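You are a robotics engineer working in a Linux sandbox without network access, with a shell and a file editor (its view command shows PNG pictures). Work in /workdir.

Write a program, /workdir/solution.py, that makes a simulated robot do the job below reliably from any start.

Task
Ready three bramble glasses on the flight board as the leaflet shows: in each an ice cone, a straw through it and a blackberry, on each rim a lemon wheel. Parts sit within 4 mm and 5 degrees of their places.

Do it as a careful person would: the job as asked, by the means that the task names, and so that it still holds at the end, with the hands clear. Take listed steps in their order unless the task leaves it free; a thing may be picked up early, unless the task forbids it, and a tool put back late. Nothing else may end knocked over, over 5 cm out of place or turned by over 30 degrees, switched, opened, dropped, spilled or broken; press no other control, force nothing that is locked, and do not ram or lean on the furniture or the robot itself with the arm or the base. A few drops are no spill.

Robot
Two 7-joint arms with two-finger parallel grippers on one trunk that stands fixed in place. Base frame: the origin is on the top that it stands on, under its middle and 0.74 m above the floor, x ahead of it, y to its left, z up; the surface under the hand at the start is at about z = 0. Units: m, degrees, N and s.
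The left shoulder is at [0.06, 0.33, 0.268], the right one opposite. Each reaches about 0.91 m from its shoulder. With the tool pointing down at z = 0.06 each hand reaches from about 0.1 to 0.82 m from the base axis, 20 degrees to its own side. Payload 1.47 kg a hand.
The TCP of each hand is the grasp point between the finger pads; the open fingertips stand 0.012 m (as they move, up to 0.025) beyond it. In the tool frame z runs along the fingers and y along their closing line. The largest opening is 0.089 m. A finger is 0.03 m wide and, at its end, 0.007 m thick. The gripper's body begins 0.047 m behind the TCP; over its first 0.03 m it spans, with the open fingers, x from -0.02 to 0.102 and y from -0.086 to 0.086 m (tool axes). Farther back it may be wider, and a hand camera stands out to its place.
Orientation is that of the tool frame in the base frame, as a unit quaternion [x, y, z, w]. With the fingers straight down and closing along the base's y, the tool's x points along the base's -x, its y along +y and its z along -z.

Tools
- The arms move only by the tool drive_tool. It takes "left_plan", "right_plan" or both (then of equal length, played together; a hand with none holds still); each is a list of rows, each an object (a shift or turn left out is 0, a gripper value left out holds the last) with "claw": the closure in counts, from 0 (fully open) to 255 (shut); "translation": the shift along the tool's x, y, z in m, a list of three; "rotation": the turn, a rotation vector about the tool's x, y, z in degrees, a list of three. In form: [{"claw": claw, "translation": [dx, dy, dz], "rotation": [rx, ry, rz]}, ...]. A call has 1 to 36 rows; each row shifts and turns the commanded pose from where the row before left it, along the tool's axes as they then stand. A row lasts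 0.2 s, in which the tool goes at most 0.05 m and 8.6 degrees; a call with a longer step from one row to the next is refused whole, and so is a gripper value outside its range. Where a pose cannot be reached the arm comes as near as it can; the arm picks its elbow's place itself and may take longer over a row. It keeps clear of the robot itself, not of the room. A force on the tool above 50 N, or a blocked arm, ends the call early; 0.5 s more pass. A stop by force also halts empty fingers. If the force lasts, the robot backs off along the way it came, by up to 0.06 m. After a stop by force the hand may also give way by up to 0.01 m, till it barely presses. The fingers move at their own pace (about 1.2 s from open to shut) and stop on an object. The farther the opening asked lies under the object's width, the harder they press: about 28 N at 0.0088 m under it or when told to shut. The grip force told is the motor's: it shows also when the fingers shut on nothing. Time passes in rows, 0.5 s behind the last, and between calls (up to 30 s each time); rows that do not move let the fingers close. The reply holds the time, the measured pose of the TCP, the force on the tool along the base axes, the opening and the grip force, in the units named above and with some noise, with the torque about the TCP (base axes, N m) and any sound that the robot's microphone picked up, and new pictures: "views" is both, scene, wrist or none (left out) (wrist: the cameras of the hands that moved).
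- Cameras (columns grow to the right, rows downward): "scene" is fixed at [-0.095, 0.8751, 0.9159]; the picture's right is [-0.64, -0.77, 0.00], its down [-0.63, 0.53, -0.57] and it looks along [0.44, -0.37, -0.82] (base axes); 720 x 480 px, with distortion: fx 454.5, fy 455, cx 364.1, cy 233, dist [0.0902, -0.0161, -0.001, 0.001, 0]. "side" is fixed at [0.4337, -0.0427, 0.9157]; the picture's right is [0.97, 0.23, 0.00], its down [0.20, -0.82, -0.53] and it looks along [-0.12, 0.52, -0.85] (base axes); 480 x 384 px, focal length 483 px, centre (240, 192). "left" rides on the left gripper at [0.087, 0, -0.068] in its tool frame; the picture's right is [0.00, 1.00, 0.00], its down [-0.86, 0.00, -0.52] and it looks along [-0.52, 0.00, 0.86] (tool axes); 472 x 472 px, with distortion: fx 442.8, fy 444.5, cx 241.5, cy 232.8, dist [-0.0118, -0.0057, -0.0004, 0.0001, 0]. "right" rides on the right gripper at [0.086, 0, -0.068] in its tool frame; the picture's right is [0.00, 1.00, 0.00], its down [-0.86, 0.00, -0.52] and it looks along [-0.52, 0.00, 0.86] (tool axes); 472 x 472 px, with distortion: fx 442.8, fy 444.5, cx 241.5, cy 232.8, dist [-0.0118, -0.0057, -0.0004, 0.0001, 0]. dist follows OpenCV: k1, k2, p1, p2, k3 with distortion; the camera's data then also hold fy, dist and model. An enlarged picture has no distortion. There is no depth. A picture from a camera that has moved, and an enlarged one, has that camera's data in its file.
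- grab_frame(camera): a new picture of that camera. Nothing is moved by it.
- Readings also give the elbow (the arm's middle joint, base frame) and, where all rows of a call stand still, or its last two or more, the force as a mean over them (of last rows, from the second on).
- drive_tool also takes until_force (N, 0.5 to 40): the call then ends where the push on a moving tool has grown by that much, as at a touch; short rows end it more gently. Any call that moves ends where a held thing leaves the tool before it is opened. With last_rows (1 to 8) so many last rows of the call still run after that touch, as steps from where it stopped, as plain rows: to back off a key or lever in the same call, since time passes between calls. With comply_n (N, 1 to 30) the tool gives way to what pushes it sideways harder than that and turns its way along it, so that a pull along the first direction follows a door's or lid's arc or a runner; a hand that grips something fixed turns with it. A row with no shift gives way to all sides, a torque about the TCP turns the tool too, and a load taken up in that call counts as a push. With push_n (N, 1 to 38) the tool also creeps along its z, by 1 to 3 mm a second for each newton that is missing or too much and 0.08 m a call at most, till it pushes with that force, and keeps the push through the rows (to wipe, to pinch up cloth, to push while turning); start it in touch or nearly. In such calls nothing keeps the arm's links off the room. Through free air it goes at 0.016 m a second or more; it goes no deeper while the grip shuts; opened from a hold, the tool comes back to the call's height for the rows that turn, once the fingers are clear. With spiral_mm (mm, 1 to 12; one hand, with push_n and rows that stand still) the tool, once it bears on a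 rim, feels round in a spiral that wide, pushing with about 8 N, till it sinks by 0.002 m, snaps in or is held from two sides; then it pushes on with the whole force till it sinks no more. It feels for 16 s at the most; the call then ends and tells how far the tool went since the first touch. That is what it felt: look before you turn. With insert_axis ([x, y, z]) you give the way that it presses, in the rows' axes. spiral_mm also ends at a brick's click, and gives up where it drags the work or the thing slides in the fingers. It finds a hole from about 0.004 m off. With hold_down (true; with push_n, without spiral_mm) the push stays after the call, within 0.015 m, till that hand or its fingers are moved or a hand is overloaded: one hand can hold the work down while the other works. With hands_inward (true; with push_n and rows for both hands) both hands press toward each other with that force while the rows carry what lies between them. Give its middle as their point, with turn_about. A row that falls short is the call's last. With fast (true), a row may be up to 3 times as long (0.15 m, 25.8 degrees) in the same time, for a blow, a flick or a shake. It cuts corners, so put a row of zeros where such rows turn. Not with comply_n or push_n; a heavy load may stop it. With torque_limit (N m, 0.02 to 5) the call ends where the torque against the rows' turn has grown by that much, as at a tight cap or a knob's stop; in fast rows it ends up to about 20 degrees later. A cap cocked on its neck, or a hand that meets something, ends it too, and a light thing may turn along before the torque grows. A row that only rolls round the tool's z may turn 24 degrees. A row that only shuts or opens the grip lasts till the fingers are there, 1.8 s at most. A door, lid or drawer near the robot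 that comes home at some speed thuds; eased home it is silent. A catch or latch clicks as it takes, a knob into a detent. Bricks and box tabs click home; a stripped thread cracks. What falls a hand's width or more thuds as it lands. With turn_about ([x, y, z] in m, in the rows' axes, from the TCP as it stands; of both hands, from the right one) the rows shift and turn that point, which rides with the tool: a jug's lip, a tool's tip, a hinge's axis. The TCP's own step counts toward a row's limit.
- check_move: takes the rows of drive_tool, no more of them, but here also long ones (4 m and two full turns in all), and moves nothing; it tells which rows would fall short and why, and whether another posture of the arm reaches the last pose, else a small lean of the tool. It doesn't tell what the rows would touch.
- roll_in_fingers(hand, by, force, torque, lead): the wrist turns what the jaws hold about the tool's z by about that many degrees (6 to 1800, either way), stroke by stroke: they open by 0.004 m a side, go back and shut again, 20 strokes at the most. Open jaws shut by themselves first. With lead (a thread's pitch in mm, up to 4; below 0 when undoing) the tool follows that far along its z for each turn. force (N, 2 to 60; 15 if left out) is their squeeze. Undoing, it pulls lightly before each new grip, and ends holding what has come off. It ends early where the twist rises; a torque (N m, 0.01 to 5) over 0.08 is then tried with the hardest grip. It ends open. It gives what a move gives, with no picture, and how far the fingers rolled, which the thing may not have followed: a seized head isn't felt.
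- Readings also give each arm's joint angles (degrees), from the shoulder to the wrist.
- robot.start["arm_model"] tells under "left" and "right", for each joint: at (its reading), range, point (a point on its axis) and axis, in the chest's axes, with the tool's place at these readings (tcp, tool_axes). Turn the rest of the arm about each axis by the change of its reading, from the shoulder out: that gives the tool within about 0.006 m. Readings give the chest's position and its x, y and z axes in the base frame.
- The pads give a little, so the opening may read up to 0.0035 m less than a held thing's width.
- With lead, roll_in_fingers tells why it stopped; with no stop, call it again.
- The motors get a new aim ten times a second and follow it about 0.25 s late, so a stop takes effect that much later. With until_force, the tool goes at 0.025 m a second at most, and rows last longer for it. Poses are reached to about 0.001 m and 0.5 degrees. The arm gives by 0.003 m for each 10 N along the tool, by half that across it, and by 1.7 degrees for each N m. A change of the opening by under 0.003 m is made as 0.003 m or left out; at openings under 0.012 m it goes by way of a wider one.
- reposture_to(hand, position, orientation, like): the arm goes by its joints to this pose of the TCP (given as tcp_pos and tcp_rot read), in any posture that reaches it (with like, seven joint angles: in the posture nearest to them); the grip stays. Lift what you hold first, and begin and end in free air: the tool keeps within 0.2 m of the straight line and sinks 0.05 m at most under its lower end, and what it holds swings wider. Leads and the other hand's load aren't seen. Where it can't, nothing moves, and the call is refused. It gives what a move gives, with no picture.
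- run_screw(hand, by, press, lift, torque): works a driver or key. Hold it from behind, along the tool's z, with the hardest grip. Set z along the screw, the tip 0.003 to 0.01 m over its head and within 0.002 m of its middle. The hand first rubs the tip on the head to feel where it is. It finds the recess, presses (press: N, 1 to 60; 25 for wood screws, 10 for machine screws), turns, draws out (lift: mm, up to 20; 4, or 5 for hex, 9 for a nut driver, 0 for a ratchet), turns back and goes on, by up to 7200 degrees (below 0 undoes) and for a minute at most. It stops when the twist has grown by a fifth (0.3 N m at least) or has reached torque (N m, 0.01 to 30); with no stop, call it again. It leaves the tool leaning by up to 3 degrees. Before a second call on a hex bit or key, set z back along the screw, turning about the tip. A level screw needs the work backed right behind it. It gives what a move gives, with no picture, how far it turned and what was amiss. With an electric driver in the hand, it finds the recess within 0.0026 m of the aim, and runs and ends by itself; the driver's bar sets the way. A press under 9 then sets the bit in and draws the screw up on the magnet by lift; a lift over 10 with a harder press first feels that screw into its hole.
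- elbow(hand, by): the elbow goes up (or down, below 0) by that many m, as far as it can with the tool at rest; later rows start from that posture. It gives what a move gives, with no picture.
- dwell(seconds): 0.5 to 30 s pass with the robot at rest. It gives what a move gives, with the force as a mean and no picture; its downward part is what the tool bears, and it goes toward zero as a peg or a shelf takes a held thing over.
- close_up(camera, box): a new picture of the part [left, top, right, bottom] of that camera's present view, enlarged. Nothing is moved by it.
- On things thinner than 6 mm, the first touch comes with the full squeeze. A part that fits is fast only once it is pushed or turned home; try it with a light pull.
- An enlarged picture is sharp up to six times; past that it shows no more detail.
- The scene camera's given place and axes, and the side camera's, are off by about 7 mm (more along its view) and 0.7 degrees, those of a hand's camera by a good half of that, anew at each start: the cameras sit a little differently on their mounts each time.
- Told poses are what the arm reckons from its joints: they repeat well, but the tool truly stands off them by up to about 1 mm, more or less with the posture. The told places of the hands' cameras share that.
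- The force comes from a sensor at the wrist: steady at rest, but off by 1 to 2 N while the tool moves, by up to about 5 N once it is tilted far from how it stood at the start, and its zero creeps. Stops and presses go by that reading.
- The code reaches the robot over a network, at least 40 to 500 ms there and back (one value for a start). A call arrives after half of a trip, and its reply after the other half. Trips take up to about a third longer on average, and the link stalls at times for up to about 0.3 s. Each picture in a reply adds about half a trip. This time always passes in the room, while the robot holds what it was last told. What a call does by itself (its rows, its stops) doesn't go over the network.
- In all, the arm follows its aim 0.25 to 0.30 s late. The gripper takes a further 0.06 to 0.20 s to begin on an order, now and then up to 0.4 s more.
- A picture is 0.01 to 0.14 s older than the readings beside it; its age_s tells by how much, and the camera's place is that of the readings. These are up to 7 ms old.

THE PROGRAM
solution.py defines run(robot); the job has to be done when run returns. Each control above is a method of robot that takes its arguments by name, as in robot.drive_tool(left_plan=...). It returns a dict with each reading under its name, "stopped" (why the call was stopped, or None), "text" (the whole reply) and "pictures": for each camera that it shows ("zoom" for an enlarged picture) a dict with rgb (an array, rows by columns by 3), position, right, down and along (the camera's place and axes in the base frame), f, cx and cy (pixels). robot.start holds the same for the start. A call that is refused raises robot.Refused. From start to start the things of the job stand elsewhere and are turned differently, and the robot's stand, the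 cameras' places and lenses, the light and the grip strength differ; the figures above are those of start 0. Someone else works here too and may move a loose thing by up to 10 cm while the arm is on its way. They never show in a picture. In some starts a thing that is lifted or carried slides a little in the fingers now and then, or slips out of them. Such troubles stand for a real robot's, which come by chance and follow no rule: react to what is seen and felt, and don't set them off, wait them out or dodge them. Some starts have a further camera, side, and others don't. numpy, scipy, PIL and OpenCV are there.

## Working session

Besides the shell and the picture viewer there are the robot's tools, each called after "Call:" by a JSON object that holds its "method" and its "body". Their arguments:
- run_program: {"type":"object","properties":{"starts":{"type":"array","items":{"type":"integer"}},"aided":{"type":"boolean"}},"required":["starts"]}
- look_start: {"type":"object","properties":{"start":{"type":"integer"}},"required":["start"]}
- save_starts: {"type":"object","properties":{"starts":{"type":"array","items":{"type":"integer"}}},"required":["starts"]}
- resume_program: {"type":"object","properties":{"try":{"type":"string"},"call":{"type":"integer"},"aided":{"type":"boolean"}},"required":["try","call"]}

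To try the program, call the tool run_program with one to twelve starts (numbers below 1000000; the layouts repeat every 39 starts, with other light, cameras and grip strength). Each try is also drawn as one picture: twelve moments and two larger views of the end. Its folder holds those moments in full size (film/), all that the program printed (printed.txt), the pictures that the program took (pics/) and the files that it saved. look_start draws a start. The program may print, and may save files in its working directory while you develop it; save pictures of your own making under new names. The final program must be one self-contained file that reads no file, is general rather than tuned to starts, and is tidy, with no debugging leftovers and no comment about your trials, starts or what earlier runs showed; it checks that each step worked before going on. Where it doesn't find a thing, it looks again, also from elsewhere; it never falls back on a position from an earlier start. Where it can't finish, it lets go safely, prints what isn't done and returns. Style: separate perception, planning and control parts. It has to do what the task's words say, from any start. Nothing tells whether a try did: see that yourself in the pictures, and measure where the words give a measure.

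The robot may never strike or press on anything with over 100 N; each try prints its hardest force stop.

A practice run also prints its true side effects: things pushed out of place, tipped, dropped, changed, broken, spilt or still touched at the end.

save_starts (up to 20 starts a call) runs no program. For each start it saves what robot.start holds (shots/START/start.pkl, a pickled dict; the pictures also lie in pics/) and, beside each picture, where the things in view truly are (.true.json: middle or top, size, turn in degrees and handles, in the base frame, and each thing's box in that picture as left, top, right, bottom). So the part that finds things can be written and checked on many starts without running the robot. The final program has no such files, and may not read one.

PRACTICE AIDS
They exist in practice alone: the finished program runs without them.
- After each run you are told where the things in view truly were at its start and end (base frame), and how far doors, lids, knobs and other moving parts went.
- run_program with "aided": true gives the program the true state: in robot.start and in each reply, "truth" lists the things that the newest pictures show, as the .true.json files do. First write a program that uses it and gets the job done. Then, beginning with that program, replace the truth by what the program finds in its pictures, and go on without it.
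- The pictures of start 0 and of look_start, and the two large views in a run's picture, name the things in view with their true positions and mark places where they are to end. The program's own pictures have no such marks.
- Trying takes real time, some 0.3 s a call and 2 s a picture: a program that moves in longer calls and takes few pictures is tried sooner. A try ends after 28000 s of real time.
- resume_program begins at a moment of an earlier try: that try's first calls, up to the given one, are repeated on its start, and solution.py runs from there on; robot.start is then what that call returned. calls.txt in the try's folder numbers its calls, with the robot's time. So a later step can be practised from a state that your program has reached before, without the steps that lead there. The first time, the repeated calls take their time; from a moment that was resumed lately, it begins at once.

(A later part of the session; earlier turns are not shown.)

```bash
cd /workdir; cat parts/35_handling.py parts/40_control.py
```

```text
@dataclass(frozen=True)
class Grip:
    """How the fingers take a kind of part."""
    height: float       # of the point that the pads cover, in the part's frame
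    bite: float         # how far the fingertips reach past that point
    wide: float         # the opening on the way in
    asks: tuple         # the openings to ask for, one after the other, till the squeeze is enough
    squeeze: float      # in N
    holds: tuple        # the least and the greatest opening at which the fingers rest on the part
    loose: float        # the opening that lets go
    rises: tuple        # over the pick, from where the hand looks at the part: first and last
    descents: tuple     # over the place, likewise
    leans: tuple        # in degrees, the preferred one first
    aside: float = 0.0  # leaning fingers shift by this times the lean's sine, to keep their lower corners high


GRIPS = {
    GLASS: Grip(0.032, 0.012, FULL_OPENING, (0.07,), 10, (0.075, 0.084), FULL_OPENING, (0.11, 0.04), (0.11, 0.015),
                (0, -15, -30, 15, -42, 30)),
    CONE: Grip(0.040, 0.013, 0.05, (0.0,), 10, (0.022, 0.036), 0.036, (0.11, 0.035), (0.1, 0.012),
               (0, -15, 15, -30, 30)),
    STRAW: Grip(0.065, 0.015, 0.026, (0.0052, 0.0045, 0.0045, 0.0045), 2, (0.005, 0.0075), 0.016, (0.085, 0.04),
                (0.135, 0.108), (0, 15, -15)),
    WHEEL: Grip(0.0055, 0.0, 0.024, (0.007,) + (0.0063,) * 6, 1.2, (0.0064, 0.009), 0.014, (0.09, 0.028), (0.06, 0.028),
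                (0, -15, 15, -30, 30, 45, -45)),
    BERRY: Grip(0.0, 0.004, 0.036, (), 0.45, (0.0165, 0.0229), 0.026, (0.09, 0.028), (0.06, 0.012),
                (0, -15, 15, -30, 30, 45, -45), aside=0.014),
}
CONE_TIP = Grip(0.0472, 0.001, 0.0285, (0.0,), 5, (0.019, 0.027), 0.0285, (0.085, 0.015), (), (0, -15, 15, -30, 30, 45, -45))


def grasp_of(grip, turn, lean):
    """The tool's pose in the part's frame."""
    rot = tool_axes(turn, lean)
    offset = [-grip.aside * np.sin(lean), 0, grip.bite - fingertip_reach(np.mean(grip.holds))]
    return Pose(grip.height * UP + rot @ offset, rot)


def like_turns(kind):
    """Turns about its own z after which a part of this kind is the same as before."""
    step = {WHEEL: np.pi, BERRY: np.pi, CONE: CONE_FLAT}.get(kind, np.radians(15))
    return step * np.arange(round(2 * np.pi / step))


@dataclass
class Target:
    """Where a part is to go: in the glass with this axis, the leaflet's long axis lying at the bearing `yaw`."""
    kind: Kind
    axis: np.ndarray
    yaw: float

    def poses(self):
        """A berry slides to the middle of the cone's flat that it falls on, so one flat is to face its place."""
        kind, direction = self.kind, self.yaw + (BERRY if self.kind is CONE else self.kind).bearing
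        pos = at_height(self.axis, kind.final_height) + kind.offset * heading(direction)
        if kind is BERRY:
            return [Pose(pos, rot_z(direction + turn) @ rot_x(roll))       # it rolls as it falls, so any roll will do
                    for roll in np.radians([0, -15, 15, -30, 30, -45, 45, -60, 60]) for turn in (np.pi / 2, -np.pi / 2)]
        return [standing(pos, direction + turn) for turn in like_turns(kind)]

    def release(self, pose, grasp):
        """The tool's pose at which the part is let go.

        The fingers do not fit between cone and glass: they come as low as they can, and a berry drops the last bit."""
        tool = pose @ grasp
        if self.kind is not BERRY:
            return tool
        grip, margin = GRIPS[BERRY], 0.0018
        outline = ([(x, 0) for x in np.linspace(-0.015, 0.015, 13)]
                   + [(x, back) for x in (-0.015, 0.015) for back in np.linspace(0, 0.02, 11)])
        points = tool.apply([[x, side * y, fingertip_reach(grip.holds[1]) - back] for x, back in outline
                             for y in (grip.holds[1] / 2 - 0.001, grip.loose / 2 + 0.008) for side in (-1, 1)])
        radii = np.linalg.norm((points - self.axis)[:, :2], axis=1)
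        flank = np.interp(radii - margin, [CONE_TOP_RADIUS, CONE_FOOT_RADIUS], CONE.final_height + CONE_SOLID[[-1, 0], 2])
        floor = np.where(radii > RIM_RADIUS - LIP_RADIUS - margin, RIM_HEIGHT + margin, flank)
        return tool.shifted((floor - points[:, 2]).max() * UP)

    def stands(self, grasp):
        stands = []
        for pose in self.poses():
            if (pose @ grasp).rot[2, 2] < -0.6:
                tool = self.release(pose, grasp)
                drop = tool.pos[2] - (pose @ grasp).pos[2]
                cost = 200 * max(drop - 0.025, 0) + 4 * max(tool.rot[2, 0] - 0.1, 0) * (self.kind is STRAW)
                stands.append(Stand(tool.rot, [tool.pos + GRIPS[self.kind].descents[0] * UP, tool.pos], cost, note=pose))
        return stands


def pick_stands(part, lean):
    stands = []
    for turn in like_turns(part.kind) + np.pi / 2 * (part.kind is BERRY):
        grasp = grasp_of(GRIPS[part.kind], turn, lean)
        tool = part.pose @ grasp
        stands.append(Stand(tool.rot, [tool.pos + GRIPS[part.kind].rises[0] * UP, tool.pos], note=grasp))
    return stands


def plan_pick(part, target, pick_space, place_space, now):
    """Stands to take the part from, such that it can be put in its place afterwards; the best first."""
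    grip, options = GRIPS[part.kind], []
    for rank, lean in enumerate(np.radians(grip.leans)):
        penalty = 0.2 * rank
        if options and options[0].cost < penalty + 1.2:
            break
        picks = best_stands(pick_space, pick_stands(part, lean), hand_balls(grip.wide), now)
        if not picks:
            continue
        places = best_stands(place_space, target.stands(picks[0].note), hand_balls(grip.loose), picks[0].posture, count=1)
        options += [replace(pick, cost=pick.cost + place.cost + penalty) for pick in picks for place in places]
        options.sort(key=lambda stand: stand.cost)
    return options


def plan_feel(cone, space, now):
    """Stands from which the hand can grip a cone and turn to and fro round it; the more upright, the better it feels."""
    balls = hand_balls(GRIPS[CONE].wide)
    balls = np.vstack([np.c_[balls[:, :3] @ rot_z(turn * CONE_FLAT), balls[:, 3]] for turn in (-0.4, 0.4)])
    stands = [replace(stand, cost=10 * lean ** 2) for lean in np.radians(GRIPS[CONE].leans) for stand in pick_stands(cone, lean)]
    return best_stands(space, stands, balls, now)


def cone_tip_stands(cone, direction):
    """Stands to pinch a cone's top from, round its straw, with the jaws closing along this bearing."""
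    frame, stands = standing(cone.pos, direction), []
    for turn in (np.pi / 2, -np.pi / 2):
        for lean in np.radians(CONE_TIP.leans):
            tool = frame @ grasp_of(CONE_TIP, turn, lean)
            stands.append(Stand(tool.rot, [tool.pos + CONE_TIP.rises[0] * UP, tool.pos], cost=abs(lean) + max(lean, 0)))
    return stands


def plan_parking(space, now, busy):
    """Stands that keep an arm high, near its shoulder, and as far as can be from the space over the busy places."""
    side, hand, outward = space.side, hand_balls(FULL_OPENING), np.sign(SHOULDER[space.side][1])
    q = np.concatenate([postures(side, SHOULDER[side] + radius * heading(angle) + rise * UP, tool_axes(angle + turn))[::3]
                        for angle in outward * np.radians([75, 50, 25, 10, 0]) for radius in (0.3, 0.24)
                        for rise in (0.1, 0.2) for turn in np.arange(4) * np.pi / 2])
    gap = space.gap(q, hand)
    q, gap = q[gap > 0], gap[gap > 0]
    centres, radii = arm_balls(side, q, hand)
    leeway = np.mean([np.minimum(post_gaps(centres, radii, np.array([[*place[:2], 0, 0.55]])), 0.3) for place in busy], 0)
    cost = awkwardness(side, q, now) + tightness(gap) - 15 * leeway
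    return [Stand(None, [], posture=q[k]) for k in np.argsort(cost)[:40:5]]


def look_stands(point, distances, slants, turns, toward=None):
    """Stands from which the camera looks at the point, standing off the vertical by `slants` toward `turns`."""
    stands = []
    for rank, distance in enumerate(distances):
        for slant in slants:
            for turn in turns:
                rot = tool_axes(turn, slant - CAMERA_SLANT)
                along = rot @ [-np.sin(CAMERA_SLANT), 0, np.cos(CAMERA_SLANT)]
                place = point - distance * along - rot @ CAMERA_IN_TOOL
                cost = 0.5 * rank + 2 * abs(slant - slants[0]) + (0 if toward is None else 2 - 2 * np.cos(turn - toward))
                stands.append(Stand(rot, [place], cost))
    return stands


# ======================================================================================
# Control: one arm with its gripper and camera
# ======================================================================================

class Setback(Exception):
    """A step did not go as planned."""


class NoWay(Setback):
    """The arm cannot get to the work."""

    def __init__(self):
        super().__init__("the arm finds no way there")


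class Refusal(Setback):
    """The robot has refused a call; nothing has moved."""


class Dropped(Setback):
    """The held part has left the fingers."""


class Missing(Setback):
    """A thing is not where it was believed to be."""

    def __init__(self, kind):
        super().__init__(f"a {kind.name} was not found")
        self.kind = kind


class Rig:
    """The robot and its newest readings."""

    def __init__(self, robot):
        self.robot, self.reply = robot, robot.start

    def call(self, control, **arguments):
        try:
            reply = getattr(self.robot, control)(**arguments)
        except self.robot.Refused as refusal:
            raise Refusal(f"{control} was refused: {refusal}") from None
        self.reply = {**self.reply, **reply}
        if "left the tool" in (reply.get("stopped") or ""):
            raise Dropped("the part has slipped out of the fingers")
        return reply


class Hand:
    MAX_ROWS, ROW_TIME = 36, 0.2

    def __init__(self, rig, side):
        self.rig, self.side = rig, side
        self.camera = Camera()

    def reading(self, name):
        return np.array(self.rig.reply[f"{self.side}_{name}"], float)

    @property
    def pos(self):
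        return self.reading("tcp_pos")

    @property
    def rot(self):
        return Rotation.from_quat(self.reading("tcp_rot")).as_matrix()

    @property
    def pose(self):
        return Pose(self.pos, self.rot)

    @property
    def posture(self):
        return np.radians(self.reading("joint angles"))

    @property
    def opening(self):
        return float(self.reading("opening"))

    @property
    def squeeze(self):
        return float(self.reading("finger_force"))

    def drive(self, rows, **options):
        """Plays the rows; returns why they were stopped, or None."""
        for first in range(0, len(rows), self.MAX_ROWS):
            plan = {f"{self.side}_plan": rows[first:first + self.MAX_ROWS]}
            stopped = self.rig.call("drive_tool", **plan, **options)["stopped"]
            if stopped:
                return stopped
        return None

    def rows_through(self, poses, speed):
        """Rows along straight lines through the poses, easing in and out of each."""
        rows, pos, rot = [], self.pos, self.rot
        for goal, goal_rot in poses:
            shift, turn = goal - pos, rotvec_of(rot.T @ goal_rot)
            count = int(np.ceil(max(np.linalg.norm(shift) / (speed * self.ROW_TIME), np.linalg.norm(turn) / 0.13, 1)))
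            shares = np.r_[0.5, np.ones(count - 1), 0.5] if count > 1 else np.ones(1)
            for share in shares / shares.sum():
                rows.append({"translation": (share * shift @ rot).tolist(),
                             "rotation": np.degrees(share * turn).tolist()})
                rot = rot @ matrix_of(share * turn)
            pos = goal
        return rows

    def move_through(self, poses, speed=0.15):
        stopped = self.drive(self.rows_through(poses, speed))
        if stopped:
            raise Setback(f"the {self.side} hand was stopped: {stopped}")

    def move(self, pos, rot=None, speed=0.15):
        self.move_through([(pos, self.rot if rot is None else rot)], speed)

    def settle_at(self, pos, rot, speed=0.1):
        """Moves, and trims what is left of the error."""
        for _ in range(3):
            self.move(pos, rot, speed)
            if np.linalg.norm(self.pos - pos) < 0.0003 and np.linalg.norm(rotvec_of(self.rot.T @ rot)) < 0.002:
                return
        if np.linalg.norm(self.pos - pos) > 0.002:
            raise Setback(f"the {self.side} hand does not reach its aim")

    def settle_finely(self, pos, rot, direction):
        """The joints come to rest only at steps, which are about a millimetre at the tool.

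        This tries one such rest after the other, till the error along the direction is small."""
        rng = np.random.default_rng(0)
        for count in range(20):
            error = self.pos - pos
            if abs(error @ direction) < 0.0001 + 0.00001 * count and np.linalg.norm(error) < 0.0009:
                return
            self.move(pos + np.cross(direction, rng.uniform(-0.0005, 0.0005, 3)), rot @ rot_z(rng.uniform(-0.01, 0.01)), 0.02)

    def feel_toward(self, pos, force, speed=0.02):
        """Moves till the push on the tool has grown by `force`; tells whether it has."""
        return bool(self.drive(self.rows_through([(pos, self.rot)], speed), until_force=force))

    def bearing_side(self, depth):
        """Presses the load lightly on what it has touched, about `depth` under the TCP, and lifts it clear again.

        Returns the level direction in which the point of touch lies."""
        pos, force, moment = self.pos, self.reading("wrist_force"), self.reading("moment")
        self.move(pos - 0.0015 * UP, speed=0.01)
        force, moment = self.reading("wrist_force") - force, self.reading("moment") - moment
        self.move(pos + 0.002 * UP, speed=0.02)
        return unit(np.cross(UP, moment + depth * np.cross(UP, force)) + 1e-9)

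    @staticmethod
    def claw(opening):
        return float(255 * (1 - np.clip(opening / FULL_OPENING, 0, 1)))

    def set_opening(self, opening):
        self.drive([{"claw": self.claw(opening)}])
        return self.opening

    def close_on(self, asks, enough):
        """Asks for one opening after the other till the squeeze is enough, so that soft parts are not dented."""
        for count, ask in enumerate(asks):
            if count:
                self.set_opening(max(ask + 0.006, 0.013))   # small changes of the opening are not carried out
            self.set_opening(ask)
            if self.squeeze >= enough:
                return

    def close_gently(self, narrowest, widest, enough):
        """Closes on a soft part whose width lies between these two.

        The jaws come to rest only at steps a millimetre apart, and press hard on a thing that is a whole step wider.
        So each try goes to a step just under the last opening that was too wide; where none lies, the jaws are
        turned round in mid-stroke, which shifts the steps."""
        step, wide, too_wide = 0.001, widest + 0.013, widest
        for _ in range(60):
            rests = np.array([self.set_opening(wide - less) for less in (0.001, 0.005, 0.009, 0.004)])
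            phase = np.angle(np.exp(2j * np.pi * rests / step).mean()) / (2 * np.pi)
            aim = step * (np.floor(too_wide / step - 0.2 - phase) + phase)
            if aim > too_wide - 0.75 * step:
                self.set_opening(aim + 0.35 * step)
                if self.squeeze >= enough or aim < narrowest:
                    return
                too_wide = aim
            self.drive([{"claw": self.claw(wide - 0.01 * (k % 2 == 0)), "translation": [0, 0, 0.0002 * (-1) ** k]}
                        for k in range(6)])

    def reposture(self, posture):
        origins, axes = link_frames(self.side, posture)
        reply = self.rig.call("reposture_to", hand=self.side, position=origins[6].tolist(),
                              orientation=Rotation.from_matrix(axes[6]).as_quat().tolist(),
                              like=np.degrees(posture).tolist())
        if reply["stopped"]:
            raise Setback(f"the {self.side} arm was stopped: {reply['stopped']}")

    def can_reach(self, poses):
        rows = self.rows_through(poses, 0.2)[:self.MAX_ROWS]
        return "fall short" not in self.rig.call("check_move", **{f"{self.side}_plan": rows})["text"]

    def view(self):
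        picture = self.rig.call("grab_frame", camera=self.side)["pictures"][self.side]
        return View(self.camera, picture, self.pose, self.opening)


class Arm:
    """Takes a hand from stand to stand, clear of everything that the scene knows of."""

    def __init__(self, hand, other, scene):
        self.hand, self.other, self.scene = hand, other, scene

    def space(self, without=(), other_posture=None):
        other_posture = self.other.posture if other_posture is None else other_posture
        centres, radii = arm_balls(self.other.side, other_posture[None], hand_balls(self.other.opening))
        return Space(self.hand.side, self.scene.room, self.scene.posts(without), np.c_[centres[0], radii])

    def travel(self, stands, load=None):
        """Goes to the first of the stands that there is a way to, and returns it. `load` is the held Part."""
        hand, balls, upright = self.hand, hand_balls(self.hand.opening), None
        if load:
            balls = np.vstack([balls, Part(load.kind, hand.pose.inverse() @ load.pose).balls()])
            upright = None if load.kind is BERRY else hand.rot.T @ UP
        for stand in stands:
            route = plan_route(self.space([load]), hand.posture, stand.posture, balls, upright)
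            if route is None:
                continue
            try:
                for goal in route:
                    for posture in hops(hand.side, hand.posture, goal):
                        self.hop(posture, balls, load)
            except Refusal:
                continue
            if len(stand.path) < 2 or hand.can_reach([(place, stand.rot) for place in stand.path]):
                return stand
        raise NoWay

    def hop(self, posture, balls, load):
        """A short move by the joints. Close to its own body the robot takes it only as rows, where it picks the
        elbow's way itself; so that way is foreseen and checked."""
        hand = self.hand
        try:
            hand.reposture(posture)
        except Refusal:
            origins, axes = link_frames(hand.side, np.linspace(hand.posture, posture, 4)[1:])
            poses, path = list(zip(origins[:, 6], axes[:, 6])), [hand.posture]
            for pos, rot in poses:
                path += list(follow(hand.side, path[-1][None], pos[None], rot[None], 6)[:, 0])
            clear = self.space([load]).gap(np.array(path[3:]), balls).min() > 0 and np.abs(path[-1] - posture).max() < 0.2
            if not clear or not hand.can_reach(poses):
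                raise
            hand.move_through(poses)

    def go_to_best(self, stands, opening=None, without=(), load=None):
        balls = hand_balls(opening or self.hand.opening)
        return self.travel(best_stands(self.space(without), stands, balls, self.hand.posture), load)

    @cached_property
    def parking(self):
        """Stands out of the other arm's way, the best first."""
        places = [part.pos for part in self.scene.stock] + 3 * [station.seat for station in self.scene.stations]
        busy = [place for place in places if level_distance(place, SHOULDER[self.other.side]) < 0.75]
        return plan_parking(self.space(), self.hand.posture, busy or [(0.3, 0.0), (0.3, -0.3)])

    def park(self):
        self.travel(self.parking)

    def look_at(self, point, distances, slants=(0.0, 0.25, 0.5), toward=None, unlike=None):
        """A view of the point, if possible from the bearing `toward`; with `unlike`, from another side than that view."""
        turns = np.radians(np.arange(0.0, 360, 30))
        if unlike:
            turns = turns[np.cos(turns - bearing(unlike.tool.rot[:, 0])) < 0.3]
        self.go_to_best(look_stands(np.asarray(point, float), distances, slants, turns, toward))
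        return self.hand.view()
```

```bash
cd /workdir; cat parts/24_find.py parts/25_fallen.py parts/26_scene.py
```

```text
# ======================================================================================
# Perception: the camera's errors, the room and the parts
# ======================================================================================

def learn_wood(camera, views):
    """Sets the camera's idea of the wood to the commonest tint on the table before the robot."""
    grid = Grid((0.1, -0.3), (0.48, 0.48), 0.005)
    for reach in (0.3, 0.15, 0.1):
        tints = np.concatenate([np.stack([grid.warp(view, view.masked(tint), 0).ravel() for tint in view.tints()], 1)
                                for view in views])
        near = tints[np.linalg.norm(tints, axis=1) < reach]
        if len(near) > 200:
            camera.wood = camera.wood + np.median(near, 0)
    for view in views:
        view.channels.clear()


def calibrate(camera, views, landmarks, hiding):
    """Sets the camera's mount so that its pictures agree on parts that stand at known heights; corrects those too.

    `hiding` gives the parts that may stand before a landmark."""
    def moved(part, change):
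        return Pose(part.pos + [*change[:2], 0], rot_z(change[2]) @ part.pose.rot)

    def residuals(x):
        out = [x[:3] / 0.005, x[3:6] / 0.008, x[6:] / 0.05]
        for part, found, change in zip(landmarks, matches, x[6:].reshape(-1, 3)):
            pose = moved(part, change)
            out += [((trace.view.project(pose.apply(trace.points), x[:6]) - pixels) * trace.normals).sum(1) * np.sqrt(trust)
                    for trace, pixels, trust in found]
        return np.concatenate(out)

    for spread in (0.006, 0.003, 0.002):
        fits = [[fit_standing(part, [view.among(hiding(part))], spread) for view in views] for part in landmarks]
        matches = [[match for fit in row if fit.confirms(part.kind) and fit.shown > 0.4 for match in fit.matches]
                   for part, row in zip(landmarks, fits)]
        solved = least_squares(residuals, np.r_[camera.mount, np.zeros(3 * len(landmarks))], loss="soft_l1", x_scale=0.003)
        camera.mount = solved.x[:6]
        for part, change in zip(landmarks, solved.x[6:].reshape(-1, 3)):
            part.pose = moved(part, change)


class Room:
    """The free space over the table, as far as it was seen: between the side wall, the easels and the back wall."""
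    EASEL_SLOPE, EASEL_TOP, CLUTTER_TOP, HOLDER_TOP = 0.57, 0.3, 0.19, 0.03
    PLAN = Grid((0.1, -1.0), (0.85, 1.3), 0.005)
    XS, YS = (low + 0.005 * np.arange(count) for low, count in zip(PLAN.low, PLAN.shape))

    def __init__(self):
        self.wall_y = 0.48
        self.back_x = 0.66
        self.free_x = np.full(len(self.YS), 0.47)   # for each y, how far ahead the table is free
        self.clutter_y = 2.0                        # to the right of this, unknown things may stand

    def measure(self, views):
        """Widens the free space to where the bare wood ends; small things that stand on the wood do not end it."""
        plans = np.array([self.PLAN.warp(view, view.channel("wood"), 0) for view in views])
        bare = ndimage.binary_opening(np.nan_to_num(plans).max(0) > 0.5, np.ones((3, 3)))
        self.wall_y = self.YS[bare[self.XS < 0.45].mean(0) > 0.3].max(initial=self.wall_y)
        self.back_x = self.XS[bare.sum(1) > 10].max(initial=self.back_x + 0.02) - 0.02
        ahead = self.XS > 0.4
        blocked = cv2.morphologyEx(np.uint8(~bare), cv2.MORPH_OPEN, np.ones((25, 25), np.uint8))[ahead]
        seen = np.isfinite(plans).any(0)[ahead]
        ends = blocked.argmax(0)
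        known = seen[ends, np.arange(len(ends))] & blocked.any(0)
        self.free_x = np.where(known, self.XS[ahead][ends], np.maximum(self.XS[ahead][ends], self.free_x))
        self.free_x[self.YS > self.wall_y - 0.02] = self.back_x

    def admits(self, point, leeway=0.0):
        """Whether a part could stand here."""
        return (point[0] < np.interp(point[1], self.YS, self.free_x) + leeway) & (point[1] < self.wall_y)

    def gap(self, centres, radii):
        """The least gap (n) between balls (n, k, 3) and the room. Only thin parts may come down to the table."""
        x, y, z = centres[..., 0], centres[..., 1], centres[..., 2]
        column = np.clip(np.round((y - self.YS[0]) / self.PLAN.cell).astype(int), 0, len(self.YS) - 1)
        free_x = ndimage.minimum_filter1d(self.free_x, 13)[column]
        easel = np.maximum((free_x + self.EASEL_SLOPE * z - x) / np.hypot(1, self.EASEL_SLOPE), z - self.EASEL_TOP)
        clutter = np.maximum(y - self.clutter_y, z - self.CLUTTER_TOP)
        floor = z - np.where(radii >= 0.02, self.HOLDER_TOP, -0.03)
        gap = np.min([self.wall_y - y, self.back_x - x, easel, clutter, floor], 0)
        return (gap - radii).min(-1)


def find_standing(kind, views, grid, room):
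    """The standing parts of one kind that the views show on the grid, the likeliest first.

    Stock is laid out in rows, so a part with a neighbour at the holder's pitch is likelier than one without."""
    found = []
    for score, place in search(kind, views, grid, kind.stock_height, 0.002):
        showing = [view for view in views if view.shows(place + kind.height / 2 * UP)]
        yaws = np.arange(0, np.pi, 0.4) if kind in (WHEEL, BERRY) else [0.0]
        fit = max((fit_standing(Part(kind, standing(place, yaw)), showing, 0.003) for yaw in yaws),
                  key=lambda fit: fit.quality)
        if room.admits(place) and fit.quality > 0.6 * LEAST_QUALITY[kind]:
            found.append((np.sqrt(score) * fit.quality ** 2, Part(kind, fit.pose)))

    def merit(entry):
        in_row = any(abs(level_distance(entry[1].pos, other.pos) - kind.pitch) < 0.003 and worth > entry[0] / 3
                     for worth, other in found)
        return entry[0] * (1 + 2 * in_row)

    parts = []
    for _, part in sorted(found, key=merit, reverse=True):
        if all(level_distance(part.pos, other.pos) > APART[kind] for other in parts):
            parts.append(part)
    return parts


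def on_bare_table(part, views):
    """Whether there is wood all round the part's foot, and no tray."""
    ring = at_height(part.pos, 0) + circle(np.abs(SOLIDS[part.kind][:, 0]).max() + 0.004, 0, 24)
    wood = np.concatenate([sample(view.channel("wood"), view.project(ring))[~view.among([part]).hides(ring)] for view in views])
    return np.mean(wood > 0.5) > 0.7 * np.mean(np.isfinite(wood))


def find_loose(kind, views, grid, room):
    """The standing parts of one kind that the views confirm, in their holders or on the bare table."""
    parts = []
    for part in find_standing(kind, views, grid, room) if views else []:
        if kind in (CONE, BERRY) and on_bare_table(part, views):
            part.pose = standing(at_height(part.pos, kind.height / 2), part.pose.yaw)
        fit = fit_standing(part, views, 0.001)
        if fit.confirms(kind):
            parts.append(Part(kind, fit.pose))
    return parts


def plain_in_all(part, views):
    """Whether there are two views or more, and each of them alone shows the part."""
    return len(views) > 1 and all(fit_standing(part, [view], 0.0003).confirms(part.kind) for view in views)


def flat_of(turns, widths, lean):
    """The turn at which the jaws would lie on two flats of a cone, from its widths between them at other turns.

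    Leaning fingers touch it a little to the side of their closing line."""
    trials, aside = np.linspace(-0.5, 0.5, 61) * CONE_FLAT, np.arctan(CONE_TAPER * np.tan(lean))
    shape = sum(np.cos(CONE_FLAT / 2 - np.abs(wrap(turns - trials[:, None] + s, CONE_FLAT))) for s in (aside, -aside)) / 2
    return trials[(widths - np.mean(widths) * shape).std(1).argmin()]


# ======================================================================================
# Perception: parts that have fallen
# ======================================================================================

def blurred(image, width):
    return np.where(np.isfinite(image), cv2.GaussianBlur(np.nan_to_num(image), (0, 0), width), np.nan)


def spots_in(image, width):
    """What is left of the image when all that is `width` pixels wide or more is taken away."""
    return image - cv2.morphologyEx(np.nan_to_num(image), cv2.MORPH_OPEN, np.ones((width, width), np.uint8))


def dark_spots(view, width, low, high):
    return ramp(spots_in(6 - view.channel("light"), width), low, high)


def flanks(half_widths, heights):
    """Points on both sides of a part's axis."""
    return np.array([[0, side * y, z] for y, z in np.broadcast(half_widths, heights) for side in (-1, 1)])


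def attitudes(tilts, step, turn=rot_y):
    return np.array([rot_z(yaw) @ turn(tilt) for tilt in np.radians(tilts)
                     for yaw in np.linspace(0, 2 * np.pi, int(360 / step * max(np.sin(tilt), 0.5)), False)])


@dataclass(frozen=True)
class Clue:
    """How a fallen part shows: `image` is high at the points `on` and low at each set of points in `off`."""
    kind: Kind
    image: callable
    on: np.ndarray
    off: tuple
    heights: tuple      # that its middle may have
    turns: np.ndarray   # that it may have


AXIS = np.linspace(-1, 1, 9)
CLUES = (
    Clue(GLASS, lambda view: blurred(dark_spots(view, 5, 0.02, 0.12), 3),
         np.vstack([flanks(0.035, 0.03 * AXIS - 0.015), circle(0.031, -0.04, 16)]),
         (np.vstack([flanks(0.048, 0.04 * AXIS), flanks(0.015, 0.012 + 0.015 * AXIS)]),), (0.039,), attitudes([87], 8)),
    Clue(CONE, lambda view: blurred(view.channel("pale"), 2), flanks(0.015 - 0.008 * AXIS, 0.046 * AXIS),
         (flanks(0.027 - 0.009 * AXIS, 0.055 * AXIS),), (0.02, 0.028, 0.036), attitudes([101], 8)),
    Clue(STRAW, lambda view: blurred(spots_in(view.channel("purple"), 17), 2), 0.078 * AXIS[:, None] * UP,
         (np.array([-0.09 * UP, 0.09 * UP]),), np.arange(0.003, 0.13, 0.004), attitudes(np.arange(90, 0, -5), 3)),
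    Clue(WHEEL, lambda view: blurred(view.channel("yellow"), 2), on_wheel(0.018, 12), (on_wheel(0.028, 8),),
         np.arange(0.012, 0.045, 0.004), attitudes([0, 20, 40], 15, rot_x)),
    Clue(WHEEL, lambda view: blurred(ramp(view.channel("light") - np.nanmedian(view.channel("light")), -0.2, 0.5), 1.5),
         np.vstack([on_wheel(0.017, 9, 0.003), on_wheel(0.009, 5, 0.003)]),
         (on_wheel(0.026, 12), [0, 0.003, -0.01] + 0.006 * AXIS[::2, None] * UP), (0.004, 0.009), attitudes([90], 10, rot_x)),
    Clue(BERRY, lambda view: blurred(dark_spots(view, 45, 0.3, 1.2), 1.5), circle(0.006, 0, 8), (circle(0.015, 0, 12),),
         np.arange(0.008, 0.036, 0.004), attitudes([0], 60)))

# How a part can rest on the bare table: which of its axes has what angle to the vertical, and its middle's height.
RESTS = {GLASS: ((2, 87, 0.0385),), CONE: ((2, 99.8, 0.0191),), STRAW: ((2, 90, STRAW_RADIUS),), BERRY: ((2, 0, 0.0085),),
         WHEEL: ((1, 0, WHEEL_THICKNESS / 2), (1, 90, WHEEL_RADIUS))}
FALLEN_QUALITY = {GLASS: 0.22, CONE: 0.38, STRAW: 0.5, WHEEL: 0.3, BERRY: 0.45}


def search_fallen(clue, views, cells):
    """The poses that suit the clue best, well apart from each other."""
    images = [clue.image(view) for view in views]

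    def mean_at(points):
        values = [np.nan_to_num(sample(image, view.project(points)), nan=0.1) for view, image in zip(views, images)]
        return (np.min(values, 0) + np.mean(values, 0)).mean(-1) / 2

    def score(turn):
        on, *off = (mean_at(middles[:, None] + points @ turn.T) for points in (clue.on, *clue.off))
        return on - np.max(off, 0) - (middles[:, 2] + (SOLIDS[clue.kind] @ turn[2]).min() < -0.004)

    layers = [np.c_[cells, np.full(len(cells), z)] for z in clue.heights]
    core = circle(np.abs(clue.on[:, :2]).max() / 2, 0, 4)
    middles = np.vstack([layer[mean_at(layer[:, None] + core) > 0.3 * (clue.kind is not GLASS) - 0.01] for layer in layers])
    middles = np.random.default_rng(0).permutation(middles)[:2000000 // len(clue.turns)]
    scores, found = np.array([score(turn) for turn in clue.turns]) if len(middles) else np.zeros(1), []
    while len(found) < 8 and scores.max() > 0.15:
        turn, middle = np.unravel_index(scores.argmax(), scores.shape)
        found.append(Pose(middles[middle], clue.turns[turn]))
        scores[:, np.linalg.norm(middles - middles[middle], axis=1) < APART[clue.kind]] = 0
    return found


def fit_fallen(part, views):
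    """Fits a part that may lie or lean in any way. A rest on the bare table is preferred if it fits as well."""
    kind, pose = part.kind, part.pose
    for share in (1, 0.5):
        turn = share * {STRAW: 0.03, WHEEL: 0.15, BERRY: 0.5}.get(kind, 0.07)
        swivels = [swivel(axis, turn) for axis in pose.rot.T[{WHEEL: [0, 2], BERRY: [2]}.get(kind, [0, 1])]]
        best = fit_outline(TRACES[kind], views, pose, on_table(0.002 * share) + [slide(UP, 0.003 * share)] + swivels, 5)
        pose = best.pose
    for index, angle, height in RESTS[kind]:
        axis = pose.rot[:, index]
        change = np.arccos(np.clip(axis[2], -1, 1)) - np.radians(angle if axis[2] > -0.7 else 180)
        if abs(change) < 0.4 and abs(pose.pos[2] - height) < 0.007:
            rest = Pose(at_height(pose.pos, height), matrix_of(change * unit(np.cross(axis, UP) + 1e-9)) @ pose.rot)
            fit = fit_standing(Part(kind, rest), views, 0.001)
            best = fit if fit.quality > 0.85 * best.quality else best
    return best


def find_fallen(kind, views, grid, room):
    """The parts of one kind that seem to lie or lean on the grid, the plainest first."""
    cells = grid.places(np.argwhere(np.ones(grid.shape)))
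    fits = [fit_fallen(Part(kind, pose), views) for clue in CLUES if clue.kind is kind
            for pose in search_fallen(clue, views, cells[room.admits(cells.T, 0.02)])]
    return [Part(kind, fit.pose) for fit in sorted(fits, key=lambda fit: -fit.quality)
            if fit.quality > 0.8 * FALLEN_QUALITY[kind] and fit.shown > 0.5]


def with_slot(pose, views):
    """A wheel's pose, turned about its axis to where the pictures show the slot."""
    turns, contrast = rot_y(np.radians(np.arange(0.0, 360, 2))), 0
    for view in views:
        facing = unit(view.eye().pos - pose.pos) @ pose.rot[:, 1]
        strips = np.array([[[x, np.sign(facing) * WHEEL_THICKNESS / 2, -r] for r in np.linspace(0.003, 0.016, 10)]
                           for x in (-0.0045, -0.003, -0.0015, 0.0015, 0.003, 0.0045)])
        pixels = view.project(pose.apply(np.einsum("tij,srj->stri", turns, strips)))
        values = np.stack([sample(view.channel(name), pixels) for name in ("grey", "gold")], -1).reshape(3, 2, -1, 10, 2)
        left, middle, right = np.nan_to_num(values.mean(1))
        contrast += abs(facing) * np.minimum(*(np.linalg.norm(middle - side, axis=2).mean(1) for side in (left, right)))
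    return Pose(pose.pos, pose.rot @ turns[np.argmax(contrast)])
class Station:
    """One seat of the board, with the parts that have been put there."""

    def __init__(self, board, index):
        self.board, self.index, self.parts = board, index, {}

    @property
    def seat(self):
        return self.board.pose.apply([self.index * SEAT_PITCH, 0, 0])

    def base(self, kind):
        """The part that receives one of this kind, or None if it is not there yet."""
        return self.board if kind is GLASS else self.parts.get(CONE if kind is STRAW else GLASS)

    def receivers(self, kind):
        """What the fingers may come close to when they work on a part of this kind here."""
        return [self.parts.get(GLASS), self.parts.get(CONE) if kind in (STRAW, BERRY) else None]

    def axis(self, kind):
        """A point on the axis round which a part of this kind is placed."""
        return self.seat if kind is GLASS else self.base(kind).pos


class Scene:
    """What is believed about the room and the job's things."""

    def __init__(self):
        self.room = Room()
        self.board = None
        self.direction = 0.0    # the leaflet's long axis, from the board's; the board looks the same from both ends
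        self.stations = []
        self.stock = []         # the parts that are not on the board
        self.empty_places = []  # where a part was believed to be, and was not

    def set_board(self, board):
        self.board = board
        self.stations = sorted((Station(board, index) for index in (-1, 0, 1)),
                               key=lambda station: level_distance(station.seat, SHOULDER["left"]))

    def move_board(self, pose):
        """The board was found elsewhere; what stands on it has gone along."""
        change = pose @ self.board.pose.inverse()
        for part in self.placed() + [self.board]:
            part.pose = change @ part.pose

    @property
    def yaw(self):
        return self.board.pose.yaw + self.direction

    def target(self, kind, station):
        """Where a part of this kind is wanted now.

        A falling berry wedges the cone aside, and can be let down but not raised: till it is in, the cone leads."""
        axis = station.axis(kind)
        if kind is CONE and BERRY not in station.parts:
            axis = axis + CONE_LEAD * heading(self.yaw + BERRY.bearing)
        return Target(kind, axis, self.yaw)

    def misfit(self, part, station):
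        """How far a placed part is from its place, as a shift and as an angle."""
        place = self.target(part.kind, station).poses()[0]
        turn = abs(wrap(part.pose.yaw - place.yaw, np.pi)) if part.kind is WHEEL else 0.0
        return part.pos - place.pos, max(part.pose.tilt, turn)

    def placed(self, kind=None):
        return [part for station in self.stations for part in station.parts.values() if kind in (None, part.kind)]

    def stocked(self, kind):
        return [part for part in self.stock if part.kind is kind]

    def hiding(self, part):
        """The placed parts that can hide this one. A glass's wall bends the light too much for what is inside it."""
        return [other for other in self.placed()
                if other is not part and (other.kind is not GLASS or part.kind in (BOARD, CONE, BERRY))]

    def forget(self, part):
        self.stock = [other for other in self.stock if other is not part]
        for station in self.stations:
            station.parts = {kind: other for kind, other in station.parts.items() if other is not part}

    def posts(self, without=()):
        return np.vstack([np.zeros((0, 4))] + [part.posts() for part in self.stock + self.placed() if part not in without])

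    def obstacles(self, part, station):
        """The posts to keep clear of in taking the part, and those in putting it in its place at the station."""
        placing = self.posts([part] + station.receivers(part.kind))
        return placing if station.parts.get(part.kind) is part else self.posts([part]), placing
```

```bash
cd /workdir; cat parts/30_planning.py
```

```text
# ======================================================================================
# Planning: the arm's kinematics, its clearance, postures and routes
# ======================================================================================

SHOULDER = {"left": np.array([0.06, 0.33, 0.268]), "right": np.array([0.06, -0.33, 0.268])}
MIRROR = {"left": np.array([1.0, -1.0, 1.0]), "right": np.ones(3)}
JOINT_SIGN = {"left": np.array([-1.0, 1, -1, 1, -1, 1, -1]), "right": np.ones(7)}
JOINT_LOW = np.radians([-175, -116, -175, 30, -175, 6, -175])     # the wrist is never bent through straight
JOINT_HIGH = np.radians([175, 118, 175, 181, 175, 178, 175])
UPPER_ARM = np.array([0.0525, 0.0, 0.293])
FOREARM = np.array([-0.0775, 0.0, 0.3425])
WRIST_TO_TCP = np.array([-0.076, 0.0, 0.247])
CAMERA_IN_TOOL = np.array([0.087, 0.0, -0.068])
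CAMERA_SLANT = np.radians(31.1)
FULL_OPENING = 0.0888
COLUMN_RADIUS, COLUMN_TOP = 0.066, 0.31
CARRY_TILT = np.radians(10)

# Balls that cover the right arm's links: link, centre in the link's frame, radius.
ARM_BALLS = np.array([
    [1, 0, .066, .04, .055], [1, 0, .062, .11, .055], [1, 0, 0, .16, .05],
    [2, 0, 0, .22, .052], [2, .0525, .01, .293, .056],
    [3, 0, -.072, 0, .05], [3, -.035, -.072, .045, .048], [3, -.07, -.066, .09, .048],
    [3, -.0775, 0, .1, .047], [3, -.0775, 0, .145, .045], [3, -.0775, 0, .19, .044],
    [4, 0, -.025, -.12, .037], [4, 0, -.055, -.08, .035], [4, 0, -.06, -.04, .035], [4, 0, -.06, 0, .038],
    [5, 0, 0, 0, .042], [5, -.076, 0, -.02, .044], [5, -.076, 0, .025, .042], [5, -.076, 0, .07, .042]])
ARM_LINKS = ARM_BALLS[:, 0].astype(int)
MAST_BALLS = np.array([[0.05, 0, 0.06, 0.04], [0, 0, 0.04, 0.055], [-0.12, 0, 0.78, 0.12]]
                      + [[-0.2 * z + 0.01, 0, z, 0.04] for z in np.arange(0.1, 0.72, 0.05)])


def fingertip_reach(opening):
    """How far the fingertips stand beyond the TCP at this opening."""
    swing = (opening / 2 - 0.0095) / 0.055
    return 0.025 - 0.055 * (1 - np.sqrt(1 - swing ** 2))


def hand_balls(opening):
    """Balls (x, y, z, radius in the tool frame) that cover the hand at this opening."""
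    half, tip, share = opening / 2, fingertip_reach(opening), opening / FULL_OPENING
    joint = np.array([0, half + 0.012, tip - 0.048])
    knuckle = np.array([0, 0.048 + 0.032 * share, -0.039 - 0.031 * share ** 1.3])
    finger = ([[x, half + 0.0035, tip - 0.005, 0.005] for x in (-0.011, 0, 0.011)]
              + [[x, half + 0.006, tip - d, 0.008] for x in (-0.008, 0.008) for d in (0.018, 0.032)]
              + [[*joint, 0.014], [*(joint + knuckle) / 2, 0.011], [*knuckle, 0.011]]
              + [[x, y, -0.058, 0.012] for x in (-0.009, 0.017) for y in (0.007, 0.024, 0.042)]
              + [[0.004, 0.026, -0.072, 0.026], [0, 0.02, -0.105, 0.034], [0, 0.012, -0.14, 0.038]])
    middle = [[0.004, 0, -0.071, 0.025], [-0.043, 0, -0.092, 0.021], [-0.043, 0, -0.11, 0.021],
              [0.091, 0, -0.083, 0.02], [0.05, 0, -0.115, 0.011], [0.068, 0, -0.104, 0.011]]
    return np.vstack([finger, np.array(finger) * [1, -1, 1, 1], middle])


def link_frames(side, q):
    """Origins (..., 7, 3) and axes (..., 7, 3, 3) of the links; the last is the tool."""
    q = np.asarray(q) * JOINT_SIGN[side]
    axes, r = [], np.eye(3)
    for k in range(7):
        r = r @ (rot_y(q[..., k]) if k % 2 else rot_z(q[..., k] + np.pi * (k == 6)))
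        axes.append(r)
    shoulder = np.broadcast_to(SHOULDER[side], q.shape[:-1] + (3,))
    elbow = shoulder + axes[2] @ UPPER_ARM
    wrist = elbow + axes[3] @ FOREARM
    tcp = wrist + axes[5] @ WRIST_TO_TCP
    return np.stack([shoulder] * 3 + [elbow, wrist, wrist, tcp], -2), np.stack(axes, -3)


def postures(side, pos, rot):
    """Joint angles (n, 7) that put the tool at this pose, one set for each few degrees of wrist roll."""
    q7 = np.radians(np.arange(-168.0, 169.0, 4.0))
    r6 = rot @ rot_z(-q7 - np.pi)
    reach = pos - r6 @ WRIST_TO_TCP - SHOULDER[side]
    a, b = np.linalg.norm(UPPER_ARM), np.linalg.norm(FOREARM)
    found = []
    with np.errstate(invalid="ignore"):
        q4 = (np.arccos(((reach ** 2).sum(1) - a * a - b * b) / (2 * a * b))
              + np.arctan2(UPPER_ARM[0], UPPER_ARM[2]) - np.arctan2(FOREARM[0], FOREARM[2]))
        d4 = rot_y(-q4) @ UPPER_ARM + FOREARM
        d6 = np.einsum("nji,nj->ni", r6, reach)
        spread = np.arccos(d4[:, 2] / np.hypot(d6[:, 0], d6[:, 2]))
        for q6 in -np.arctan2(d6[:, 0], d6[:, 2]) + np.array([spread, -spread]):
            d5 = np.einsum("nij,nj->ni", rot_y(q6), d6)
            q5 = np.arctan2(0, d4[:, 0]) - bearing(d5)
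            r3 = r6 @ rot_y(-q6) @ rot_z(-q5) @ rot_y(-q4)
            for s in (1, -1):
                q1 = np.arctan2(s * r3[:, 1, 2], s * r3[:, 0, 2])
                q2 = s * np.arccos(np.clip(r3[:, 2, 2], -1, 1))
                q3 = np.arctan2(s * r3[:, 2, 1], -s * r3[:, 2, 0])
                found.append(np.stack([q1, q2, q3, q4, wrap(q5), wrap(q6), q7], 1))
    q = np.concatenate(found) * JOINT_SIGN[side]
    return q[joint_margin(q) > 0]


def joint_margin(q):
    return np.minimum(q - JOINT_LOW, JOINT_HIGH - q).min(-1)


def follow(side, q, pos, rot, steps):
    """Postures (steps, n, 7) that the arm's own control takes along straight lines to the poses."""
    origins, axes = link_frames(side, q)
    start, turn = origins[:, 6], rotvec_of(rot @ axes[:, 6].swapaxes(1, 2))
    first, path = axes[:, 6], []
    for share in np.arange(1, steps + 1) / steps:
        for _ in range(2):
            origins, axes = link_frames(side, q)
            joint_axes = np.stack([axes[:, k, :, 2 - k % 2] for k in range(7)], 1) * JOINT_SIGN[side][:, None]
            jacobian = np.concatenate([np.cross(joint_axes, origins[:, 6:] - origins), joint_axes], 2)
            error = np.hstack([start + share * (pos - start) - origins[:, 6],
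                               rotvec_of(matrix_of(share * turn) @ first @ axes[:, 6].swapaxes(1, 2))])
            normal = jacobian.swapaxes(1, 2) @ jacobian + 1e-6 * np.eye(6)
            q = q + (jacobian @ np.linalg.solve(normal, error[..., None]))[..., 0]
        path.append(q)


def arm_balls(side, q, hand):
    """Centres (n, k, 3) and radii (k) of the balls of the arm and of `hand` in postures q (n, 7)."""
    origins, axes = link_frames(side, q)
    links = origins[:, ARM_LINKS] + np.einsum("nkij,kj->nki", axes[:, ARM_LINKS], ARM_BALLS[:, 1:4] * MIRROR[side])
    tool = origins[:, 6:] + hand[:, :3] @ axes[:, 6].swapaxes(1, 2)
    return np.concatenate([links, tool], 1), np.r_[ARM_BALLS[:, 4], hand[:, 3]]


def ball_gaps(centres, radii, others, other_radii):
    """The least gap (n) between two sets of balls."""
    square = ((centres ** 2).sum(-1)[..., None] + (others ** 2).sum(-1)[..., None, :]
              - 2 * centres @ others.swapaxes(-1, -2))
    return (np.sqrt(np.maximum(square, 0)) - radii[:, None] - other_radii).min((-1, -2))


def post_gaps(centres, radii, posts):
    """The least gap (n) between balls and upright cylinders (x, y, radius, top) that stand on the table."""
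    out = np.hypot(centres[..., 0, None] - posts[:, 0], centres[..., 1, None] - posts[:, 1]) - posts[:, 2]
    over = centres[..., 2, None] - posts[:, 3]
    gap = np.hypot(np.maximum(out, 0), np.maximum(over, 0)) + np.minimum(np.maximum(out, over), 0)
    return (gap.min(-1) - radii).min(-1)


@dataclass
class Space:
    """What one arm has to keep clear of."""
    side: str
    room: "Room"
    posts: np.ndarray       # the job's things, as upright cylinders
    other_arm: np.ndarray   # balls

    def room_gap(self, centres, radii):
        gap = self.room.gap(centres, radii)
        return np.minimum(gap, post_gaps(centres, radii, self.posts)) if len(self.posts) else gap

    def hand_gap(self, pos, rot, hand):
        """Clearance (n) of the hand alone at tool poses (n, 3), (n, 3, 3)."""
        centres = pos[:, None] + hand[:, :3] @ rot.swapaxes(1, 2)
        return np.minimum(self.room_gap(centres, hand[:, 3]), self.column_gap(centres, hand[:, 3]) - 0.014)

    def column_gap(self, centres, radii):
        return post_gaps(centres, radii, np.array([[*s[:2], COLUMN_RADIUS, COLUMN_TOP] for s in SHOULDER.values()]))

    def gap(self, q, hand, links_only=False):
        """Clearance (n) of the whole arm in postures (n, 7); `links_only` leaves out hand against room."""
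        centres, radii = arm_balls(self.side, q, hand)
        link = np.r_[ARM_LINKS, np.full(len(hand), 6)]
        fixed = np.vstack([MAST_BALLS, self.other_arm])

        def pick(mask):
            return centres[:, mask], radii[mask]

        gaps = [self.room_gap(*pick(link < 6)) - 0.012,
                self.room.wall_y - (centres[..., 1] + radii)[:, link <= 3].max(1) - 0.028,
                self.column_gap(*pick((link >= 3) & (link < 6))) + 0.004,
                self.column_gap(*pick(link == 6)) - 0.014,
                ball_gaps(*pick(link >= 2), fixed[:, :3], fixed[:, 3]) - 0.01,
                ball_gaps(*pick((link == 4) | (link == 5)), *pick(link <= 2)) + 0.002,
                ball_gaps(*pick(link == 6), *pick(link <= 2)) - 0.037,
                ball_gaps(*pick(link == 6), *pick(link == 3)),
                joint_margin(q) * 0.15 - 0.006]
        if not links_only:
            gaps.append(self.room_gap(*pick(link == 6)))
        return np.min(gaps, 0)


@dataclass
class Stand:
    """A way to work at one place: the tool's axes and its places from above down to the work."""
    rot: np.ndarray
    path: list
    cost: float = 0.0
    posture: np.ndarray = None  # at the path's first place
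    note: object = None


def tightness(gap):
    """The cost of a clearance."""
    return np.where(gap > 0, 4 * np.exp(-np.maximum(gap, 0) / 0.008), np.inf)


def awkwardness(side, q, now):
    """The cost of postures: far from the present one, or far from elbow up."""
    elbow = link_frames(side, q)[0][:, 3]
    return (0.12 * np.abs(q - now).max(1) + 0.04 * np.abs(q - now).sum(1) + 0.1 * q[:, 2] ** 2
            + 0.05 * q[:, 4] ** 2 + 3 * np.maximum(0.45 - elbow[:, 2], 0) + 0.4 * np.maximum(q[:, 6] ** 2 - 6, 0))


def best_stands(space, stands, hand, now, count=4):
    """The stands that the arm can take, each with its best posture and cost, the cheapest first."""
    side, seeds, owner = space.side, [], []
    for k, stand in enumerate(stands):
        places = np.concatenate([np.linspace(a, b, 5) for a, b in zip(stand.path, stand.path[1:] or stand.path)])
        stand.cost += float(tightness(space.hand_gap(places, np.array([stand.rot]), hand).min()))
        q = postures(side, stand.path[-1], stand.rot) if np.isfinite(stand.cost) else []
        if len(q):
            seeds.append(q)
            owner += [k] * len(q)
    if not seeds:
        return []
    q, owner = np.concatenate(seeds), np.array(owner)
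    base = np.array([s.cost for s in stands])
    order = np.argsort(base[owner] + awkwardness(side, q, now))
    kept, costs = [], []
    for chunk in np.array_split(order, len(order) // 400 + 1):
        gap = space.gap(q[chunk], hand, links_only=True)
        kept += list(chunk[gap > 0])
        costs += list((base[owner[chunk]] + awkwardness(side, q[chunk], now) + tightness(gap))[gap > 0])
        if np.sum(np.array(costs) < base[owner[chunk[-1]]] + awkwardness(side, q[chunk[-1:]], now)[0] + 0.3) > 120:
            break
    if not kept:
        return []
    kept = np.array(kept)[np.argsort(costs)[:160]]
    q, owner = q[kept], owner[kept]
    gap = space.gap(q, hand, links_only=True)
    rot = np.array([stands[k].rot for k in owner])
    for i in range(len(stands[0].path) - 2, -1, -1):
        place = np.array([stands[k].path[i] for k in owner])
        path = follow(side, q, place, rot, 6)
        for through in path[1::2]:
            gap = np.minimum(gap, space.gap(through, hand, links_only=True))
        jump = np.abs(np.diff(np.concatenate([q[None], path]), axis=0)).max((0, 2))
        q = path[-1]
        gap[(jump > 0.35) | (np.linalg.norm(link_frames(side, q)[0][:, 6] - place, axis=1) > 0.001)] = -1
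    cost = base[owner] + awkwardness(side, q, now) + tightness(gap)
    chosen = {}
    for i in np.argsort(cost):
        if np.isfinite(cost[i]) and owner[i] not in chosen and len(chosen) < count:
            stand = stands[owner[i]]
            chosen[owner[i]] = Stand(stand.rot, stand.path, float(cost[i]), q[i], stand.note)
    return list(chosen.values())


def tilts(side, q, upright):
    """How far from the vertical the tool-frame direction `upright` points in postures q (n, 7)."""
    return np.arccos(np.clip((link_frames(side, q)[1][:, 6] @ upright)[:, 2], -1, 1))


def levelled(side, q, upright):
    """The postures near q (n, 7) that have the TCP at the same place and `upright` vertical."""
    origins, axes = link_frames(side, q)
    turn = np.cross(axes[:, 6] @ upright, UP) / np.sinc(tilts(side, q, upright) / np.pi)[:, None]
    return follow(side, q, origins[:, 6], matrix_of(turn) @ axes[:, 6], 5)[-1]


def plan_route(space, start, goal, hand, upright=None):
    """Postures to pass through from start to goal (the last one), straight in the joints; None if none is found.

    With `upright`, that direction of the tool frame keeps near the vertical all the way."""
    ends = np.array([start, goal])
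    end_gaps = space.gap(ends, hand)
    most_tilt = None if upright is None else CARRY_TILT + tilts(space.side, ends, upright).max()

    def way(a, b):
        if upright is None or tilts(space.side, np.linspace(a, b, 12), upright).max() < most_tilt / 2:
            return [b]
        between = np.linspace(a, b, int(np.abs(b - a).max() / 0.7) + 3)[1:-1]
        return list(levelled(space.side, between, upright)) + [b]

    def clear(a, b, margin):
        stops = [a] + way(a, b)
        q = np.concatenate([np.linspace(c, d, int(np.abs(d - c).max() / 0.04) + 2) for c, d in zip(stops, stops[1:])])
        if upright is not None and tilts(space.side, q, upright).max() > most_tilt:
            return False
        to_ends = np.abs(q[:, None] - ends).max(2)
        need = np.minimum(margin, (end_gaps - 0.003 + 0.02 * to_ends).min(1))
        coarse = slice(None, None, 5)
        return (space.gap(q[coarse], hand) > need[coarse]).all() and (space.gap(q, hand) > need).all()

    def shortened(route, margin):
        out, i = [], 0
        while i < len(route) - 1:
            j = next(j for j in range(len(route) - 1, i, -1) if j == i + 1 or clear(route[i], route[j], margin))
            out += way(route[i], route[j])
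            i = j
        return out

    rng = np.random.default_rng(0)
    origins, axes = link_frames(space.side, ends)
    raised = [follow(space.side, ends, origins[:, 6] + rise * UP, axes[:, 6], 6)[-1] for rise in (0.06, 0.14)]
    for margin in (0.025, 0.012):
        for via in [[]] + [[r[0]] for r in raised] + [[r[1]] for r in raised] + [list(r) for r in raised]:
            route = [start] + via + [goal]
            if all(clear(a, b, margin) for a, b in zip(route, route[1:])):
                return shortened(route, margin)
        trees = [[(start, None)], [(goal, None)]]
        for attempt in range(300):
            spread = 0.25 + attempt / 250
            samples = start + rng.uniform(-0.1, 1.1, (24, 1)) * (goal - start) + rng.normal(0, spread, (24, 7))
            samples = samples[link_frames(space.side, samples)[1][:, 6, 2, 2] < -0.6]
            if upright is not None and len(samples):
                samples = levelled(space.side, samples, upright)
            if len(samples):
                samples = samples[space.gap(samples, hand) > margin + 0.005]
            if not len(samples):
                continue
            joined = []
            for tree in trees:
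                near = np.argsort([np.linalg.norm(node - samples[0]) for node, _ in tree])[:2]
                parent = next((i for i in near if clear(tree[i][0], samples[0], margin)), None)
                if parent is not None:
                    tree.append((samples[0], parent))
                    joined.append(tree)
            if len(joined) == 2:
                halves = []
                for tree in trees:
                    half, i = [], len(tree) - 1
                    while i is not None:
                        half.append(tree[i][0])
                        i = tree[i][1]
                    halves.append(half)
                return shortened(halves[0][::-1] + halves[1][1:], margin)
    return None


def hops(side, start, goal):
    """A straight joint move cut into pieces over which the tool keeps near a straight line."""
    for count in range(1, 9):
        q = np.linspace(start, goal, 8 * count + 1)
        tcp = link_frames(side, q)[0][:, 6]
        pieces = [tcp[8 * k:8 * k + 9] for k in range(count)]
        if all(np.linalg.norm(p - np.linspace(p[0], p[-1], 9), axis=1).max() < 0.09
               and p[:, 2].min() > min(p[0, 2], p[-1, 2]) - 0.025 for p in pieces):
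            break
    return list(q[8::8])
```

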